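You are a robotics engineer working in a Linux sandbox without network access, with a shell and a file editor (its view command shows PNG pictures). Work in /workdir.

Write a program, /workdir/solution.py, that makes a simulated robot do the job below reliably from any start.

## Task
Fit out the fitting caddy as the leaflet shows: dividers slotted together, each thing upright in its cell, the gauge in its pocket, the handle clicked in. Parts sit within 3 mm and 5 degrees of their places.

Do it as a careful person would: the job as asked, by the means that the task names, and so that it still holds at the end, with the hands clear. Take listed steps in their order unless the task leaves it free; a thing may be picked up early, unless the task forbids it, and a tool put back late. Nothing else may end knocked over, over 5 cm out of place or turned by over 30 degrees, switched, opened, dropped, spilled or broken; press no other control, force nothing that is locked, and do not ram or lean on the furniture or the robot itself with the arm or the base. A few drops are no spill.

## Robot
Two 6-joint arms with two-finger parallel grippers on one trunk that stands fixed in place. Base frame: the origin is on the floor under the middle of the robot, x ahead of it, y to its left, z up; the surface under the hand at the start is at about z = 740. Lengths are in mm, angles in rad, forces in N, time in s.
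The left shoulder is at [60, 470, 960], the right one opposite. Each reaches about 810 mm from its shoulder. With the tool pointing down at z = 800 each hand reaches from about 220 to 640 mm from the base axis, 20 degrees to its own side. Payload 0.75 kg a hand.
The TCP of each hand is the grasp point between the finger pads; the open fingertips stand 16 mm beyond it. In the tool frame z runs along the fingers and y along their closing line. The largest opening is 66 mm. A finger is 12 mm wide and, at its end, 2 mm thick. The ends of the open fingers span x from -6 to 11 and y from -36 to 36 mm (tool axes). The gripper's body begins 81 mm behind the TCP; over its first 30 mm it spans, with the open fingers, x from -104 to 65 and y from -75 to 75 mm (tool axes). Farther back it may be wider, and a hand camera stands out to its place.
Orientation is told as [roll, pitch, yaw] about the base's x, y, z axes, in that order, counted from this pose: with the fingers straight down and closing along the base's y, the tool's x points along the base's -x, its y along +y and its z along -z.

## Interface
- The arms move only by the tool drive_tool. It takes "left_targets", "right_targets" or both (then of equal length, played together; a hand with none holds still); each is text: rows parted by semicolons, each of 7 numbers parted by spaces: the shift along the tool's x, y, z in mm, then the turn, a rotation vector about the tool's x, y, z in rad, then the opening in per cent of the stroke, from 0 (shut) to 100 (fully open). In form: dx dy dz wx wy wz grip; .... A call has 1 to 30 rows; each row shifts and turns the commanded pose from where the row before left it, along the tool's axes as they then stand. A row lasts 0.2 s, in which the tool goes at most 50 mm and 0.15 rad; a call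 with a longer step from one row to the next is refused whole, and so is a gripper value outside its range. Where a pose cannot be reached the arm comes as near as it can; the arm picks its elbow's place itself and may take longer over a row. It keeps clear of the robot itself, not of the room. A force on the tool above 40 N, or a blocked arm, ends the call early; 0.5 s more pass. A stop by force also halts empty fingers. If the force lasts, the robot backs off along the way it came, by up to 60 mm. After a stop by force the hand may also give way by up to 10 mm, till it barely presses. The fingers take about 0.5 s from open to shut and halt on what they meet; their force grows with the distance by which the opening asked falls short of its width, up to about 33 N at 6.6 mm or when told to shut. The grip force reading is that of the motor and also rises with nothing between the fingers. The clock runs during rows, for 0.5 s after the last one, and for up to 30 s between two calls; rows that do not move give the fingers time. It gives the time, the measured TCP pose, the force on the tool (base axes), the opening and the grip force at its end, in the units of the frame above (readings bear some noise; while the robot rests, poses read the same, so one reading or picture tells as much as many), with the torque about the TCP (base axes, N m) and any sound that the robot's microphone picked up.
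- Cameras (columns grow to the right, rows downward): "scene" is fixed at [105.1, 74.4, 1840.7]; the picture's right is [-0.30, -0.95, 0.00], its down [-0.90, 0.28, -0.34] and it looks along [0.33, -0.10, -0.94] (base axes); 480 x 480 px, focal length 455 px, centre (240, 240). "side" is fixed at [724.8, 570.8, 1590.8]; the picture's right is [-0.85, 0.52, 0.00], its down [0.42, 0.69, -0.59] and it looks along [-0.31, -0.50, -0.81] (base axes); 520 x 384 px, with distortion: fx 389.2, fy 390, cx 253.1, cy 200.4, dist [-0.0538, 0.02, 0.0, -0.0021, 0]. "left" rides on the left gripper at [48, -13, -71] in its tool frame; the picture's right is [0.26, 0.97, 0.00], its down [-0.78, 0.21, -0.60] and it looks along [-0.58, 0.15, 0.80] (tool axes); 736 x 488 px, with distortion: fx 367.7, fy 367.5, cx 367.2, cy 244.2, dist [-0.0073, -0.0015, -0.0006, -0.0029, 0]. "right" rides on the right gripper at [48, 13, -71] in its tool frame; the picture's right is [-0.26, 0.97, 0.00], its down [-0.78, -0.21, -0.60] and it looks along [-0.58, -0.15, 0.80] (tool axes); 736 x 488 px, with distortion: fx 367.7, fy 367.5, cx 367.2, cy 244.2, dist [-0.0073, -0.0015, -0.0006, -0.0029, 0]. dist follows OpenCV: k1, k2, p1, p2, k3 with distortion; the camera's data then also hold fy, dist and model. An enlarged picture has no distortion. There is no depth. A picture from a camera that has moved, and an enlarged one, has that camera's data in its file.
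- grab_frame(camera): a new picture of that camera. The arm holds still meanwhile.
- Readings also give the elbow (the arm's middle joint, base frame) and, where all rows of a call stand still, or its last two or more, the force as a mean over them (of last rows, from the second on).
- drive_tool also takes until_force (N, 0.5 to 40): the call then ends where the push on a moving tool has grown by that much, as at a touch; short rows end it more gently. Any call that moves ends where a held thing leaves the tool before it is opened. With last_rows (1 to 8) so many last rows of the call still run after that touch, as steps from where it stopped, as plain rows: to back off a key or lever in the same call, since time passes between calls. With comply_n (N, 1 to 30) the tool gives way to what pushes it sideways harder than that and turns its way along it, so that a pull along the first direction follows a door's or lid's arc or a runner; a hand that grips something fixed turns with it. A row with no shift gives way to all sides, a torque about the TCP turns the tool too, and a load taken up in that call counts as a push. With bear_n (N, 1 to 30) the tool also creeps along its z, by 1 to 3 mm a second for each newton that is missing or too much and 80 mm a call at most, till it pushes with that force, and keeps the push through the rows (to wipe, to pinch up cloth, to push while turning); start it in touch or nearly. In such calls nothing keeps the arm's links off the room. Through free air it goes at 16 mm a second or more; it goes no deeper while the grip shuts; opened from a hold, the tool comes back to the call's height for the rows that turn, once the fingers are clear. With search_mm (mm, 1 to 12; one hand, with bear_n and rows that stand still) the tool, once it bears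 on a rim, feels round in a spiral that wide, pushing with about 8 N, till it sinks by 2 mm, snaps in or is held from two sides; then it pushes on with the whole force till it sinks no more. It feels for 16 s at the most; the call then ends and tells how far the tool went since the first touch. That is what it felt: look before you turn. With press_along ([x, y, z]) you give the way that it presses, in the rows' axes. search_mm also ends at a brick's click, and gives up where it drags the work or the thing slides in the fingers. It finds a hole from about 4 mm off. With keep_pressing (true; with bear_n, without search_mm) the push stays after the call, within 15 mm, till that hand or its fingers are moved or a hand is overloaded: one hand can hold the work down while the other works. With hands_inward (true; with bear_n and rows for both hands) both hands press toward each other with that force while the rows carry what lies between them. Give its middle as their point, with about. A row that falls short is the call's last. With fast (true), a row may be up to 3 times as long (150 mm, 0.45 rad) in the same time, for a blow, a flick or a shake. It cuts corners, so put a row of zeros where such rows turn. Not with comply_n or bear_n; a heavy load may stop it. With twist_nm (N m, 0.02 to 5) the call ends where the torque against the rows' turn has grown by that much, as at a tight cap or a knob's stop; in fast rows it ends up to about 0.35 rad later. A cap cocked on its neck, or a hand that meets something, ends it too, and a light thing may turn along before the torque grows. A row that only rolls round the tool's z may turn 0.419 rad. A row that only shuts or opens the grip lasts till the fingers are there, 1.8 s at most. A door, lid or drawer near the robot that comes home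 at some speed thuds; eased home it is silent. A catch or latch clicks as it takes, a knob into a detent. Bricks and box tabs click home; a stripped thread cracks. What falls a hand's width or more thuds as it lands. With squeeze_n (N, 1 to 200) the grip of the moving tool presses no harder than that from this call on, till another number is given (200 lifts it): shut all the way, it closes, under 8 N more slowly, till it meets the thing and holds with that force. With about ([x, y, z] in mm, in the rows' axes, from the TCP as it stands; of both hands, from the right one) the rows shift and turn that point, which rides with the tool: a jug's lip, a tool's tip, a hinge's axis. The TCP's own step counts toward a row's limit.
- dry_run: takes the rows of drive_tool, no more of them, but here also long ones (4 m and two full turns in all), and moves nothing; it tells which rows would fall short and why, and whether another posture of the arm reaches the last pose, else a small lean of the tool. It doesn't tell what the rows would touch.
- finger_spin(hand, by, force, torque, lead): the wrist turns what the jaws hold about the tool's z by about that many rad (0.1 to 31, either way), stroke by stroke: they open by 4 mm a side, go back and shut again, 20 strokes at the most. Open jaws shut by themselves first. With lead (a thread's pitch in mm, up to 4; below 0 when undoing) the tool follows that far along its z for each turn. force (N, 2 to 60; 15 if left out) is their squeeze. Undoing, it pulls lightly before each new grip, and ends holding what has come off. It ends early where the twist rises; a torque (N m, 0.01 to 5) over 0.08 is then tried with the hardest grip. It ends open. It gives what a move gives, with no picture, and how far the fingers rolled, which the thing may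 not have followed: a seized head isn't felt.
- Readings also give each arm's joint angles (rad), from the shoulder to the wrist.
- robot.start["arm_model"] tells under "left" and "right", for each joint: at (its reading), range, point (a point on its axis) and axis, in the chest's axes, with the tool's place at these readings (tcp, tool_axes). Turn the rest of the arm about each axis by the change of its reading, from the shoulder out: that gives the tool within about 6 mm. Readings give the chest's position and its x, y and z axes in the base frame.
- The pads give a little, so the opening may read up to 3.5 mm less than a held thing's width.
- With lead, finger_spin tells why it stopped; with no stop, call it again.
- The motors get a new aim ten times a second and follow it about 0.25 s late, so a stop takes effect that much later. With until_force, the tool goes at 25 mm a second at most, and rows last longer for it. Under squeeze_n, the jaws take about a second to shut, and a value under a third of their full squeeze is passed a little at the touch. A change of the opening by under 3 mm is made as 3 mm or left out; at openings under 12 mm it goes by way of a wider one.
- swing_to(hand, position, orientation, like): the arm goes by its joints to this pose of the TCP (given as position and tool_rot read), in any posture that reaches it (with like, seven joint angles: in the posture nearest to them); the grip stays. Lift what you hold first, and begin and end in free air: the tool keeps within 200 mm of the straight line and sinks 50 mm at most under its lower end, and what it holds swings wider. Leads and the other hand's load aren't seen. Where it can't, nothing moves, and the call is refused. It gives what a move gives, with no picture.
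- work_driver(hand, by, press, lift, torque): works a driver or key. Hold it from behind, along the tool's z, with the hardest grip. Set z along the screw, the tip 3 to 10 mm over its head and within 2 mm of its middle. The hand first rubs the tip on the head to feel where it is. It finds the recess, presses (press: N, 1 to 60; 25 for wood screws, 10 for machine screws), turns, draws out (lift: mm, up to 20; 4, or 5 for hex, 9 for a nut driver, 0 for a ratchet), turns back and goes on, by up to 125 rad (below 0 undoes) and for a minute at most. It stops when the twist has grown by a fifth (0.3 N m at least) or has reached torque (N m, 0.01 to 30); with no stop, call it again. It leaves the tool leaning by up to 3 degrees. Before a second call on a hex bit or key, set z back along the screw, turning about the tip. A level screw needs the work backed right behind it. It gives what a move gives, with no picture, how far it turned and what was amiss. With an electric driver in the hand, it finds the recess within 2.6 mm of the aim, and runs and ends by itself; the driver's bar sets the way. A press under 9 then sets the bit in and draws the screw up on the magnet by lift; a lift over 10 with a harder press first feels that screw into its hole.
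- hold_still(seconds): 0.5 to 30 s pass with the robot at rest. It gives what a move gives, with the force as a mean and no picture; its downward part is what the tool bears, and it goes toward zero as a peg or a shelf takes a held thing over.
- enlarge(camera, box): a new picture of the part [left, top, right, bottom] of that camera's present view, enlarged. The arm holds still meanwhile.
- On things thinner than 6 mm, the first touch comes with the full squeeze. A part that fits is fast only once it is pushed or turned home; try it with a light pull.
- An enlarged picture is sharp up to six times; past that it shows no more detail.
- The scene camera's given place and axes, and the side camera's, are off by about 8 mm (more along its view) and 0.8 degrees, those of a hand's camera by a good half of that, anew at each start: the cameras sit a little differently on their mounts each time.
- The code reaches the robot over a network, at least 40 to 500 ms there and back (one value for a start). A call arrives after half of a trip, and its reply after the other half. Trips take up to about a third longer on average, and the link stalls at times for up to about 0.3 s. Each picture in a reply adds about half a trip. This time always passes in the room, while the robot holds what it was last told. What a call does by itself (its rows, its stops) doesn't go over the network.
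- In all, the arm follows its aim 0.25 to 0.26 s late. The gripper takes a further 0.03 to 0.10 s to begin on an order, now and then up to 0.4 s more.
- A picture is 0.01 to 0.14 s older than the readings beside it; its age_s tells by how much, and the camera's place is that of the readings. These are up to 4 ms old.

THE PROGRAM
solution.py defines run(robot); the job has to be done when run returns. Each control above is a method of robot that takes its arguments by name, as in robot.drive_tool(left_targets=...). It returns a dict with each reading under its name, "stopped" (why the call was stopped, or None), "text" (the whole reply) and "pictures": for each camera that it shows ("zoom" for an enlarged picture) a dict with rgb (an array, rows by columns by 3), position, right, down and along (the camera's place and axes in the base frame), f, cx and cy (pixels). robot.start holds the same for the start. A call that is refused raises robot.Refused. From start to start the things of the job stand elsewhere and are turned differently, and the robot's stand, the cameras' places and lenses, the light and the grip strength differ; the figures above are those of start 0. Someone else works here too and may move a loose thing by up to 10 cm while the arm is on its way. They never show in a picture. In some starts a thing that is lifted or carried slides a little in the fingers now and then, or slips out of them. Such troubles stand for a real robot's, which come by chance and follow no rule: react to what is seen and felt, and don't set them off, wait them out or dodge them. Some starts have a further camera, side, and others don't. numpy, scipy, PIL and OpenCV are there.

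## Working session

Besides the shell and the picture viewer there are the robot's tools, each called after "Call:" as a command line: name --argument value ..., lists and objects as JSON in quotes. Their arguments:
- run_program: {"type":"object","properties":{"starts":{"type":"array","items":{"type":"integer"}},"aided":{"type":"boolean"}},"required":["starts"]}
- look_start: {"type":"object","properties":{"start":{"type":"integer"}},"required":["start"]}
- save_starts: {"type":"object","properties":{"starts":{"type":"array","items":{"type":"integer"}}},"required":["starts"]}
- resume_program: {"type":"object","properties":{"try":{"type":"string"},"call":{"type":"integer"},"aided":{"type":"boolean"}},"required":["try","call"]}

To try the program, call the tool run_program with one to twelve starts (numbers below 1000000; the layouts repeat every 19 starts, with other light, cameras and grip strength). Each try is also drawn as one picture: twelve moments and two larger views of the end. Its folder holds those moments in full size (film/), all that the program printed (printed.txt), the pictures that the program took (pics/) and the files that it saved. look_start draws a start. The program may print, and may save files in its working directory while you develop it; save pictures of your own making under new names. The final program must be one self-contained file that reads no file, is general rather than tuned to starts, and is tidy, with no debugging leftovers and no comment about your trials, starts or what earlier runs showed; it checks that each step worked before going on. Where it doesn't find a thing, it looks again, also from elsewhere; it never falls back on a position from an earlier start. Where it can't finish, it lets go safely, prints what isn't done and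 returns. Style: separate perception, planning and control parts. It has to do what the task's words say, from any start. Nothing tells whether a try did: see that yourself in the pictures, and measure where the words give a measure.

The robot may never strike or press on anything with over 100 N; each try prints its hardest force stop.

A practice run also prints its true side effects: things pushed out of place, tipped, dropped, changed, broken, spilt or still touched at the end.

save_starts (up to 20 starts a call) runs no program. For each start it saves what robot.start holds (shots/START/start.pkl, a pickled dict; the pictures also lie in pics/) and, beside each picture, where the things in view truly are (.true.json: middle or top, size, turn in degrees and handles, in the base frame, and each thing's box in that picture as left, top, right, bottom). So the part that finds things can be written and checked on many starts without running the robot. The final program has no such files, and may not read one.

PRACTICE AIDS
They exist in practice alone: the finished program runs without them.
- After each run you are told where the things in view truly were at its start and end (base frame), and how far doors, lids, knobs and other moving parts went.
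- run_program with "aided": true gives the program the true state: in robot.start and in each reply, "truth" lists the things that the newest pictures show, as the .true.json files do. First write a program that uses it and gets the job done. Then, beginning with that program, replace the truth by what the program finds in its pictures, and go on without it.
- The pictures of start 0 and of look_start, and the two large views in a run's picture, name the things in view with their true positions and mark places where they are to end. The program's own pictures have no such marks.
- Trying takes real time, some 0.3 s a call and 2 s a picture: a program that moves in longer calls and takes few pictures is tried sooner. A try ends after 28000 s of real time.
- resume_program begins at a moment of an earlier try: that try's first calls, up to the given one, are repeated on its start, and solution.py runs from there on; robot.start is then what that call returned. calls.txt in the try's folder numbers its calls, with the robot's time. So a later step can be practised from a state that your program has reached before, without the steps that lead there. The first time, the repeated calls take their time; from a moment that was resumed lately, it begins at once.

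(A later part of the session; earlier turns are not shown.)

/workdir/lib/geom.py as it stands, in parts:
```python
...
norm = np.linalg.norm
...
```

Call:
run_program --starts '[86,87,88,89,90,91,92,93,94,95]'

```text
start 86: the program ran to its end; ended at 1910 s after 898 calls; force stops 0; side effects: none; picture: runs/039_start86/film.png
truly, at the start (base frame, mm): fitting caddy middle [429.0, 60.0, 758.0], turned -91.0 degrees; long divider middle [514.0, 319.0, 760.0], turned -68.0 degrees; long divider middle [630.0, 366.0, 760.0], turned -68.0 degrees; short divider middle [475.0, 303.0, 760.0], turned -68.0 degrees; short divider middle [553.0, 334.0, 760.0], turned -68.0 degrees; short divider middle [591.0, 350.0, 760.0], turned -68.0 degrees; hem gauge middle [436.0, 287.0, 762.0], turned -68.0 degrees; thread reel middle [503.0, -472.0, 767.0], turned -63.0 degrees; thread reel middle [354.0, -302.0, 767.0], turned -52.0 degrees; thread reel middle [574.0, -311.0, 767.0], turned -140.0 degrees; thread reel middle [470.0, -145.0, 767.0], turned -90.0 degrees; thread reel middle [441.0, -207.0, 767.0], turned -23.0 degrees; thread reel middle [370.0, -371.0, 767.0], turned 45.0 degrees; needle case middle [539.0, -219.0, 768.0], turned -17.0 degrees; button pot middle [467.0, -316.0, 764.0], turned -176.0 degrees; pincushion middle [500.0, -386.0, 765.0], turned 172.0 degrees
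truly, at the end (base frame, mm): fitting caddy middle [428.0, 60.0, 758.0], turned -91.0 degrees; long divider middle [407.0, 60.0, 760.0], turned -91.0 degrees; long divider middle [459.0, 59.0, 760.0], turned -91.0 degrees; short divider middle [435.0, 111.0, 760.0], turned -1.0 degrees; short divider middle [433.0, 59.0, 760.0], turned -1.0 degrees; short divider middle [432.0, 7.0, 760.0], turned -1.0 degrees; hem gauge middle [341.0, 62.0, 778.0], turned -91.0 degrees; thread reel middle [486.0, 137.0, 773.0], turned 11.0 degrees; thread reel middle [486.0, 85.0, 773.0], turned -22.0 degrees; thread reel middle [484.0, 33.0, 773.0], turned -112.0 degrees; thread reel middle [484.0, -18.0, 773.0], turned -75.0 degrees; thread reel middle [435.0, 137.0, 773.0], turned 22.0 degrees; thread reel middle [432.0, 86.0, 773.0], turned -19.0 degrees; needle case middle [433.0, 35.0, 775.0], turned -2.0 degrees; button pot middle [432.0, -19.0, 770.0], turned -146.0 degrees; pincushion middle [384.0, 138.0, 771.0], turned -72.0 degrees
Trying again: the right arm was stopped: stopped in row 5 (right hand): the held thing left the tool; the commanded pose is now the measured one.
The caddy is fitted out.

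start 87: the program ran to its end; ended at 1606 s after 900 calls; force stops 0; side effects: none; picture: runs/039_start87/film.png
truly, at the start (base frame, mm): fitting caddy middle [415.0, 110.0, 758.0], turned -88.0 degrees; long divider middle [383.0, 387.0, 760.0], turned -93.0 degrees; long divider middle [509.0, 380.0, 760.0], turned -93.0 degrees; short divider middle [341.0, 389.0, 760.0], turned -93.0 degrees; short divider middle [425.0, 385.0, 760.0], turned -93.0 degrees; short divider middle [467.0, 383.0, 760.0], turned -93.0 degrees; hem gauge middle [299.0, 391.0, 762.0], turned -93.0 degrees; thread reel middle [392.0, -338.0, 767.0], turned -101.0 degrees; thread reel middle [279.0, -435.0, 767.0], turned -83.0 degrees; thread reel middle [377.0, -172.0, 767.0], turned 26.0 degrees; thread reel middle [472.0, -97.0, 767.0], turned -126.0 degrees; thread reel middle [266.0, 41.0, 767.0], turned 127.0 degrees; thread reel middle [312.0, -314.0, 767.0], turned 28.0 degrees; needle case middle [259.0, -75.0, 768.0], turned -65.0 degrees; button pot middle [592.0, -308.0, 764.0], turned -66.0 degrees; pincushion middle [476.0, -426.0, 765.0], turned -91.0 degrees
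truly, at the end (base frame, mm): fitting caddy middle [415.0, 110.0, 758.0], turned -88.0 degrees; long divider middle [394.0, 110.0, 760.0], turned -88.0 degrees; long divider middle [446.0, 111.0, 760.0], turned -88.0 degrees; short divider middle [419.0, 162.0, 760.0], turned 2.0 degrees; short divider middle [420.0, 110.0, 760.0], turned 2.0 degrees; short divider middle [422.0, 58.0, 760.0], turned 2.0 degrees; hem gauge middle [327.0, 108.0, 778.0], turned -88.0 degrees; thread reel middle [469.0, 189.0, 773.0], turned -38.0 degrees; thread reel middle [470.0, 138.0, 773.0], turned -33.0 degrees; thread reel middle [473.0, 87.0, 773.0], turned -77.0 degrees; thread reel middle [474.0, 35.0, 773.0], turned -141.0 degrees; thread reel middle [417.0, 188.0, 773.0], turned 147.0 degrees; thread reel middle [420.0, 136.0, 773.0], turned 78.0 degrees; needle case middle [421.0, 83.0, 775.0], turned -18.0 degrees; button pot middle [422.0, 33.0, 770.0], turned -35.0 degrees; pincushion middle [366.0, 186.0, 771.0], turned -30.0 degrees
Trying again: the left arm was stopped: stopped in row 6 (left hand): the held thing left the tool; the commanded pose is now the measured one.
Trying again: the purple reel is not where it should be.
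Trying again: the left arm was stopped: stopped in row 6 (left hand): the held thing left the tool; the commanded pose is now the measured one.
The caddy is fitted out.

start 88: the program ran to its end; ended at 1654 s after 850 calls; force stops 0; side effects: none; picture: runs/039_start88/film.png
truly, at the start (base frame, mm): fitting caddy middle [415.0, 77.0, 758.0], turned -86.0 degrees; long divider middle [496.0, 363.0, 760.0], turned -70.0 degrees; long divider middle [615.0, 406.0, 760.0], turned -70.0 degrees; short divider middle [457.0, 349.0, 760.0], turned -70.0 degrees; short divider middle [536.0, 377.0, 760.0], turned -70.0 degrees; short divider middle [575.0, 392.0, 760.0], turned -70.0 degrees; hem gauge middle [417.0, 335.0, 762.0], turned -70.0 degrees; thread reel middle [531.0, -408.0, 767.0], turned 8.0 degrees; thread reel middle [475.0, -250.0, 767.0], turned 102.0 degrees; thread reel middle [382.0, -430.0, 767.0], turned -110.0 degrees; thread reel middle [637.0, -166.0, 767.0], turned -119.0 degrees; thread reel middle [314.0, -175.0, 767.0], turned 3.0 degrees; thread reel middle [615.0, -454.0, 767.0], turned -167.0 degrees; needle case middle [322.0, -463.0, 768.0], turned -75.0 degrees; button pot middle [506.0, -102.0, 764.0], turned -89.0 degrees; pincushion middle [555.0, -241.0, 765.0], turned 59.0 degrees
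truly, at the end (base frame, mm): fitting caddy middle [415.0, 77.0, 758.0], turned -86.0 degrees; long divider middle [395.0, 75.0, 760.0], turned -86.0 degrees; long divider middle [447.0, 79.0, 760.0], turned -86.0 degrees; short divider middle [417.0, 129.0, 760.0], turned 4.0 degrees; short divider middle [421.0, 77.0, 760.0], turned 4.0 degrees; short divider middle [425.0, 25.0, 760.0], turned 4.0 degrees; hem gauge middle [328.0, 70.0, 778.0], turned -86.0 degrees; thread reel middle [468.0, 158.0, 773.0], turned 86.0 degrees; thread reel middle [472.0, 106.0, 773.0], turned 136.0 degrees; thread reel middle [475.0, 55.0, 773.0], turned 29.0 degrees; thread reel middle [477.0, 2.0, 773.0], turned -99.0 degrees; thread reel middle [415.0, 155.0, 773.0], turned 124.0 degrees; thread reel middle [418.0, 103.0, 773.0], turned -148.0 degrees; needle case middle [423.0, 52.0, 775.0], turned 35.0 degrees; button pot middle [425.0, -1.0, 770.0], turned -84.0 degrees; pincushion middle [363.0, 151.0, 771.0], turned -162.0 degrees
The caddy is fitted out.

start 89: the program ran to its end; ended at 1298 s after 748 calls; force stops 0; side effects: none; picture: runs/039_start89/film.png
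truly, at the start (base frame, mm): fitting caddy middle [443.0, 19.0, 758.0], turned -92.0 degrees; long divider middle [467.0, 307.0, 760.0], turned -100.0 degrees; long divider middle [591.0, 286.0, 760.0], turned -100.0 degrees; short divider middle [425.0, 314.0, 760.0], turned -100.0 degrees; short divider middle [508.0, 300.0, 760.0], turned -100.0 degrees; short divider middle [549.0, 293.0, 760.0], turned -100.0 degrees; hem gauge middle [384.0, 321.0, 762.0], turned -100.0 degrees; thread reel middle [558.0, -344.0, 767.0], turned -86.0 degrees; thread reel middle [379.0, -436.0, 767.0], turned 55.0 degrees; thread reel middle [320.0, -287.0, 767.0], turned -124.0 degrees; thread reel middle [482.0, -468.0, 767.0], turned -75.0 degrees; thread reel middle [475.0, -405.0, 767.0], turned 52.0 degrees; thread reel middle [546.0, -446.0, 767.0], turned -89.0 degrees; needle case middle [397.0, -251.0, 768.0], turned -14.0 degrees; button pot middle [549.0, -204.0, 764.0], turned -129.0 degrees; pincushion middle [324.0, -199.0, 765.0], turned -127.0 degrees
truly, at the end (base frame, mm): fitting caddy middle [443.0, 19.0, 758.0], turned -92.0 degrees; long divider middle [422.0, 19.0, 760.0], turned -92.0 degrees; long divider middle [474.0, 18.0, 760.0], turned -92.0 degrees; short divider middle [450.0, 71.0, 760.0], turned -2.0 degrees; short divider middle [448.0, 18.0, 760.0], turned -2.0 degrees; short divider middle [446.0, -34.0, 760.0], turned -2.0 degrees; hem gauge middle [355.0, 22.0, 778.0], turned -92.0 degrees; thread reel middle [502.0, 94.0, 773.0], turned -28.0 degrees; thread reel middle [501.0, 43.0, 773.0], turned -9.0 degrees; thread reel middle [499.0, -9.0, 773.0], turned -172.0 degrees; thread reel middle [497.0, -61.0, 773.0], turned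 -61.0 degrees; thread reel middle [450.0, 96.0, 773.0], turned 21.0 degrees; thread reel middle [449.0, 43.0, 773.0], turned -60.0 degrees; needle case middle [448.0, -6.0, 775.0], turned -1.0 degrees; button pot middle [446.0, -58.0, 770.0], turned -117.0 degrees; pincushion middle [400.0, 99.0, 771.0], turned 150.0 degrees
Trying again: the right arm was stopped: stopped in row 7 (right hand): the held thing left the tool; the commanded pose is now the measured one.
The caddy is fitted out.

start 90: the program ran to its end; ended at 1835 s after 829 calls; force stops 0; side effects: none; picture: runs/039_start90/film.png
truly, at the start (base frame, mm): fitting caddy middle [466.0, 63.0, 758.0], turned -88.0 degrees; long divider middle [520.0, 329.0, 760.0], turned -93.0 degrees; long divider middle [646.0, 322.0, 760.0], turned -93.0 degrees; short divider middle [478.0, 331.0, 760.0], turned -93.0 degrees; short divider middle [562.0, 327.0, 760.0], turned -93.0 degrees; short divider middle [604.0, 324.0, 760.0], turned -93.0 degrees; hem gauge middle [436.0, 334.0, 762.0], turned -93.0 degrees; thread reel middle [313.0, -431.0, 767.0], turned 96.0 degrees; thread reel middle [307.0, -327.0, 767.0], turned 38.0 degrees; thread reel middle [382.0, -305.0, 767.0], turned 137.0 degrees; thread reel middle [445.0, -221.0, 767.0], turned -164.0 degrees; thread reel middle [431.0, -121.0, 767.0], turned -17.0 degrees; thread reel middle [593.0, -179.0, 767.0], turned -154.0 degrees; needle case middle [625.0, -317.0, 768.0], turned 73.0 degrees; button pot middle [561.0, -416.0, 764.0], turned -32.0 degrees; pincushion middle [558.0, -322.0, 765.0], turned -18.0 degrees
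truly, at the end (base frame, mm): fitting caddy middle [466.0, 63.0, 758.0], turned -88.0 degrees; long divider middle [445.0, 62.0, 760.0], turned -88.0 degrees; long divider middle [497.0, 64.0, 760.0], turned -88.0 degrees; short divider middle [469.0, 115.0, 760.0], turned 2.0 degrees; short divider middle [471.0, 63.0, 760.0], turned 2.0 degrees; short divider middle [472.0, 11.0, 760.0], turned 2.0 degrees; hem gauge middle [378.0, 61.0, 778.0], turned -88.0 degrees; thread reel middle [521.0, 143.0, 773.0], turned 157.0 degrees; thread reel middle [521.0, 90.0, 773.0], turned 83.0 degrees; thread reel middle [524.0, 40.0, 773.0], turned -100.0 degrees; thread reel middle [525.0, -12.0, 773.0], turned -117.0 degrees; thread reel middle [468.0, 141.0, 773.0], turned 90.0 degrees; thread reel middle [469.0, 91.0, 773.0], turned -148.0 degrees; needle case middle [470.0, 38.0, 775.0], turned 106.0 degrees; button pot middle [474.0, -15.0, 770.0], turned 14.0 degrees; pincushion middle [416.0, 139.0, 771.0], turned 44.0 degrees
The caddy is fitted out.

start 91: the program ran to its end; ended at 1858 s after 1020 calls; force stops 0; side effects: none; picture: runs/039_start91/film.png
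truly, at the start (base frame, mm): fitting caddy middle [453.0, 103.0, 758.0], turned -97.0 degrees; long divider middle [585.0, 449.0, 760.0], turned -99.0 degrees; long divider middle [710.0, 429.0, 760.0], turned -99.0 degrees; short divider middle [544.0, 456.0, 760.0], turned -99.0 degrees; short divider middle [627.0, 442.0, 760.0], turned -99.0 degrees; short divider middle [668.0, 436.0, 760.0], turned -99.0 degrees; hem gauge middle [502.0, 463.0, 762.0], turned -99.0 degrees; thread reel middle [328.0, -274.0, 767.0], turned 6.0 degrees; thread reel middle [305.0, -372.0, 767.0], turned -30.0 degrees; thread reel middle [442.0, -264.0, 767.0], turned 136.0 degrees; thread reel middle [525.0, -109.0, 767.0], turned 82.0 degrees; thread reel middle [590.0, -116.0, 767.0], turned 50.0 degrees; thread reel middle [586.0, -187.0, 767.0], turned 2.0 degrees; needle case middle [497.0, -336.0, 768.0], turned -71.0 degrees; button pot middle [609.0, -256.0, 764.0], turned -139.0 degrees; pincushion middle [621.0, -323.0, 765.0], turned -98.0 degrees
truly, at the end (base frame, mm): fitting caddy middle [452.0, 103.0, 758.0], turned -97.0 degrees; long divider middle [431.0, 105.0, 760.0], turned 83.0 degrees; long divider middle [483.0, 99.0, 760.0], turned 83.0 degrees; short divider middle [464.0, 153.0, 760.0], turned 173.0 degrees; short divider middle [458.0, 102.0, 760.0], turned 173.0 degrees; short divider middle [451.0, 50.0, 760.0], turned 173.0 degrees; hem gauge middle [365.0, 112.0, 778.0], turned 83.0 degrees; thread reel middle [518.0, 173.0, 773.0], turned 30.0 degrees; thread reel middle [512.0, 121.0, 773.0], turned 10.0 degrees; thread reel middle [505.0, 70.0, 773.0], turned 176.0 degrees; thread reel middle [499.0, 19.0, 773.0], turned 76.0 degrees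; thread reel middle [467.0, 178.0, 773.0], turned 88.0 degrees; thread reel middle [461.0, 127.0, 773.0], turned 16.0 degrees; needle case middle [455.0, 76.0, 775.0], turned -122.0 degrees; button pot middle [448.0, 24.0, 770.0], turned -115.0 degrees; pincushion middle [415.0, 186.0, 771.0], turned -45.0 degrees
Trying again: the purple reel is not where it should be.
The caddy is fitted out.

start 92: the program ran to its end; ended at 1648 s after 922 calls; force stops 0; side effects: none; picture: runs/039_start92/film.png
truly, at the start (base frame, mm): fitting caddy middle [419.0, 97.0, 758.0], turned 90.0 degrees; long divider middle [464.0, 392.0, 760.0], turned -81.0 degrees; long divider middle [588.0, 413.0, 760.0], turned -81.0 degrees; short divider middle [422.0, 386.0, 760.0], turned -81.0 degrees; short divider middle [505.0, 399.0, 760.0], turned -81.0 degrees; short divider middle [547.0, 406.0, 760.0], turned -81.0 degrees; hem gauge middle [381.0, 379.0, 762.0], turned -81.0 degrees; thread reel middle [545.0, -404.0, 767.0], turned 15.0 degrees; thread reel middle [412.0, -372.0, 767.0], turned -165.0 degrees; thread reel middle [592.0, -237.0, 767.0], turned 76.0 degrees; thread reel middle [333.0, -85.0, 767.0], turned 98.0 degrees; thread reel middle [431.0, -285.0, 767.0], turned -25.0 degrees; thread reel middle [613.0, -319.0, 767.0], turned -34.0 degrees; needle case middle [496.0, -154.0, 768.0], turned 24.0 degrees; button pot middle [464.0, -88.0, 764.0], turned -104.0 degrees; pincushion middle [313.0, -284.0, 765.0], turned 73.0 degrees
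truly, at the end (base frame, mm): fitting caddy middle [419.0, 97.0, 758.0], turned 90.0 degrees; long divider middle [440.0, 97.0, 760.0], turned -90.0 degrees; long divider middle [388.0, 97.0, 760.0], turned -90.0 degrees; short divider middle [414.0, 45.0, 760.0], turned 0.0 degrees; short divider middle [414.0, 96.0, 760.0], turned 0.0 degrees; short divider middle [414.0, 148.0, 760.0], turned 0.0 degrees; hem gauge middle [508.0, 97.0, 778.0], turned -90.0 degrees; thread reel middle [362.0, 19.0, 773.0], turned 57.0 degrees; thread reel middle [363.0, 71.0, 773.0], turned -75.0 degrees; thread reel middle [363.0, 124.0, 773.0], turned 106.0 degrees; thread reel middle [363.0, 174.0, 773.0], turned 99.0 degrees; thread reel middle [413.0, 20.0, 773.0], turned 6.0 degrees; thread reel middle [413.0, 71.0, 773.0], turned -4.0 degrees; needle case middle [414.0, 122.0, 775.0], turned 54.0 degrees; button pot middle [414.0, 175.0, 770.0], turned -89.0 degrees; pincushion middle [466.0, 19.0, 771.0], turned 104.0 degrees
The caddy is fitted out.

start 93: the program ran to its end; ended at 1346 s after 789 calls; force stops 0; side effects: none; picture: runs/039_start93/film.png
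truly, at the start (base frame, mm): fitting caddy middle [376.0, 72.0, 758.0], turned -101.0 degrees; long divider middle [475.0, 372.0, 760.0], turned -66.0 degrees; long divider middle [590.0, 423.0, 760.0], turned -66.0 degrees; short divider middle [437.0, 354.0, 760.0], turned -66.0 degrees; short divider middle [513.0, 389.0, 760.0], turned -66.0 degrees; short divider middle [552.0, 406.0, 760.0], turned -66.0 degrees; hem gauge middle [398.0, 337.0, 762.0], turned -66.0 degrees; thread reel middle [459.0, -500.0, 767.0], turned -178.0 degrees; thread reel middle [360.0, -323.0, 767.0], turned -87.0 degrees; thread reel middle [514.0, -228.0, 767.0], turned -93.0 degrees; thread reel middle [489.0, -135.0, 767.0], turned -32.0 degrees; thread reel middle [427.0, -269.0, 767.0], turned 117.0 degrees; thread reel middle [507.0, -309.0, 767.0], turned 72.0 degrees; needle case middle [547.0, -415.0, 768.0], turned -73.0 degrees; button pot middle [430.0, -351.0, 764.0], turned 111.0 degrees; pincushion middle [316.0, -457.0, 765.0], turned 12.0 degrees
truly, at the end (base frame, mm): fitting caddy middle [376.0, 73.0, 758.0], turned -101.0 degrees; long divider middle [356.0, 76.0, 760.0], turned -101.0 degrees; long divider middle [407.0, 67.0, 760.0], turned -101.0 degrees; short divider middle [391.0, 123.0, 760.0], turned -11.0 degrees; short divider middle [382.0, 71.0, 760.0], turned -11.0 degrees; short divider middle [372.0, 20.0, 760.0], turned -11.0 degrees; hem gauge middle [290.0, 89.0, 778.0], turned -101.0 degrees; thread reel middle [446.0, 139.0, 773.0], turned -98.0 degrees; thread reel middle [436.0, 88.0, 773.0], turned 23.0 degrees; thread reel middle [428.0, 37.0, 773.0], turned -88.0 degrees; thread reel middle [417.0, -15.0, 773.0], turned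 -42.0 degrees; thread reel middle [395.0, 149.0, 773.0], turned -104.0 degrees; thread reel middle [386.0, 98.0, 773.0], turned 77.0 degrees; needle case middle [377.0, 47.0, 775.0], turned -38.0 degrees; button pot middle [367.0, -4.0, 770.0], turned 132.0 degrees; pincushion middle [345.0, 158.0, 771.0], turned 92.0 degrees
The caddy is fitted out.

start 94: the program ran to its end; ended at 1711 s after 903 calls; force stops 0; side effects: none; picture: runs/039_start94/film.png
truly, at the start (base frame, mm): fitting caddy middle [383.0, 141.0, 758.0], turned -92.0 degrees; long divider middle [534.0, 384.0, 760.0], turned -105.0 degrees; long divider middle [656.0, 351.0, 760.0], turned -105.0 degrees; short divider middle [493.0, 395.0, 760.0], turned -105.0 degrees; short divider middle [574.0, 373.0, 760.0], turned -105.0 degrees; short divider middle [615.0, 362.0, 760.0], turned -105.0 degrees; hem gauge middle [453.0, 406.0, 762.0], turned -105.0 degrees; thread reel middle [405.0, -352.0, 767.0], turned -29.0 degrees; thread reel middle [290.0, -38.0, 767.0], turned -10.0 degrees; thread reel middle [610.0, -123.0, 767.0], turned -92.0 degrees; thread reel middle [556.0, -119.0, 767.0], turned -101.0 degrees; thread reel middle [508.0, -319.0, 767.0], turned -88.0 degrees; thread reel middle [533.0, -397.0, 767.0], turned -107.0 degrees; needle case middle [412.0, -76.0, 768.0], turned -149.0 degrees; button pot middle [526.0, -231.0, 764.0], turned 7.0 degrees; pincushion middle [277.0, -343.0, 765.0], turned 130.0 degrees
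truly, at the end (base frame, mm): fitting caddy middle [382.0, 141.0, 758.0], turned -93.0 degrees; long divider middle [361.0, 142.0, 760.0], turned 87.0 degrees; long divider middle [413.0, 140.0, 760.0], turned 87.0 degrees; short divider middle [390.0, 192.0, 760.0], turned 177.0 degrees; short divider middle [387.0, 141.0, 760.0], turned 177.0 degrees; short divider middle [385.0, 90.0, 760.0], turned 177.0 degrees; hem gauge middle [294.0, 146.0, 778.0], turned 87.0 degrees; thread reel middle [442.0, 216.0, 773.0], turned -16.0 degrees; thread reel middle [440.0, 163.0, 773.0], turned 3.0 degrees; thread reel middle [438.0, 113.0, 773.0], turned -48.0 degrees; thread reel middle [436.0, 60.0, 773.0], turned -89.0 degrees; thread reel middle [392.0, 219.0, 773.0], turned -30.0 degrees; thread reel middle [388.0, 166.0, 773.0], turned -50.0 degrees; needle case middle [388.0, 115.0, 775.0], turned -167.0 degrees; button pot middle [383.0, 64.0, 770.0], turned 19.0 degrees; pincushion middle [339.0, 220.0, 771.0], turned 173.0 degrees
The caddy is fitted out.

start 95: the program ran to its end; ended at 1449 s after 747 calls; force stops 0; side effects: none; picture: runs/039_start95/film.png
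truly, at the start (base frame, mm): fitting caddy middle [378.0, -10.0, 758.0], turned -90.0 degrees; long divider middle [398.0, 338.0, 760.0], turned -93.0 degrees; long divider middle [523.0, 330.0, 760.0], turned -93.0 degrees; short divider middle [356.0, 340.0, 760.0], turned -93.0 degrees; short divider middle [439.0, 335.0, 760.0], turned -93.0 degrees; short divider middle [481.0, 333.0, 760.0], turned -93.0 degrees; hem gauge middle [314.0, 342.0, 762.0], turned -93.0 degrees; thread reel middle [357.0, -407.0, 767.0], turned -155.0 degrees; thread reel middle [566.0, -156.0, 767.0], turned -180.0 degrees; thread reel middle [590.0, -393.0, 767.0], turned -130.0 degrees; thread reel middle [293.0, -206.0, 767.0], turned -24.0 degrees; thread reel middle [597.0, -239.0, 767.0], turned -169.0 degrees; thread reel middle [587.0, -325.0, 767.0], turned -128.0 degrees; needle case middle [431.0, -408.0, 768.0], turned -86.0 degrees; button pot middle [450.0, -325.0, 764.0], turned -141.0 degrees; pincushion middle [344.0, -332.0, 765.0], turned 90.0 degrees
truly, at the end (base frame, mm): fitting caddy middle [379.0, -11.0, 758.0], turned -90.0 degrees; long divider middle [358.0, -11.0, 760.0], turned -90.0 degrees; long divider middle [410.0, -11.0, 760.0], turned -90.0 degrees; short divider middle [384.0, 41.0, 760.0], turned 0.0 degrees; short divider middle [384.0, -11.0, 760.0], turned 0.0 degrees; short divider middle [384.0, -63.0, 760.0], turned 0.0 degrees; hem gauge middle [291.0, -11.0, 778.0], turned -90.0 degrees; thread reel middle [436.0, 68.0, 773.0], turned 160.0 degrees; thread reel middle [436.0, 17.0, 773.0], turned 179.0 degrees; thread reel middle [437.0, -35.0, 773.0], turned -81.0 degrees; thread reel middle [435.0, -88.0, 773.0], turned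 -24.0 degrees; thread reel middle [384.0, 67.0, 773.0], turned -143.0 degrees; thread reel middle [384.0, 16.0, 773.0], turned -99.0 degrees; needle case middle [385.0, -36.0, 775.0], turned -26.0 degrees; button pot middle [385.0, -88.0, 770.0], turned -111.0 degrees; pincushion middle [332.0, 67.0, 771.0], turned 135.0 degrees
The caddy is fitted out.
```

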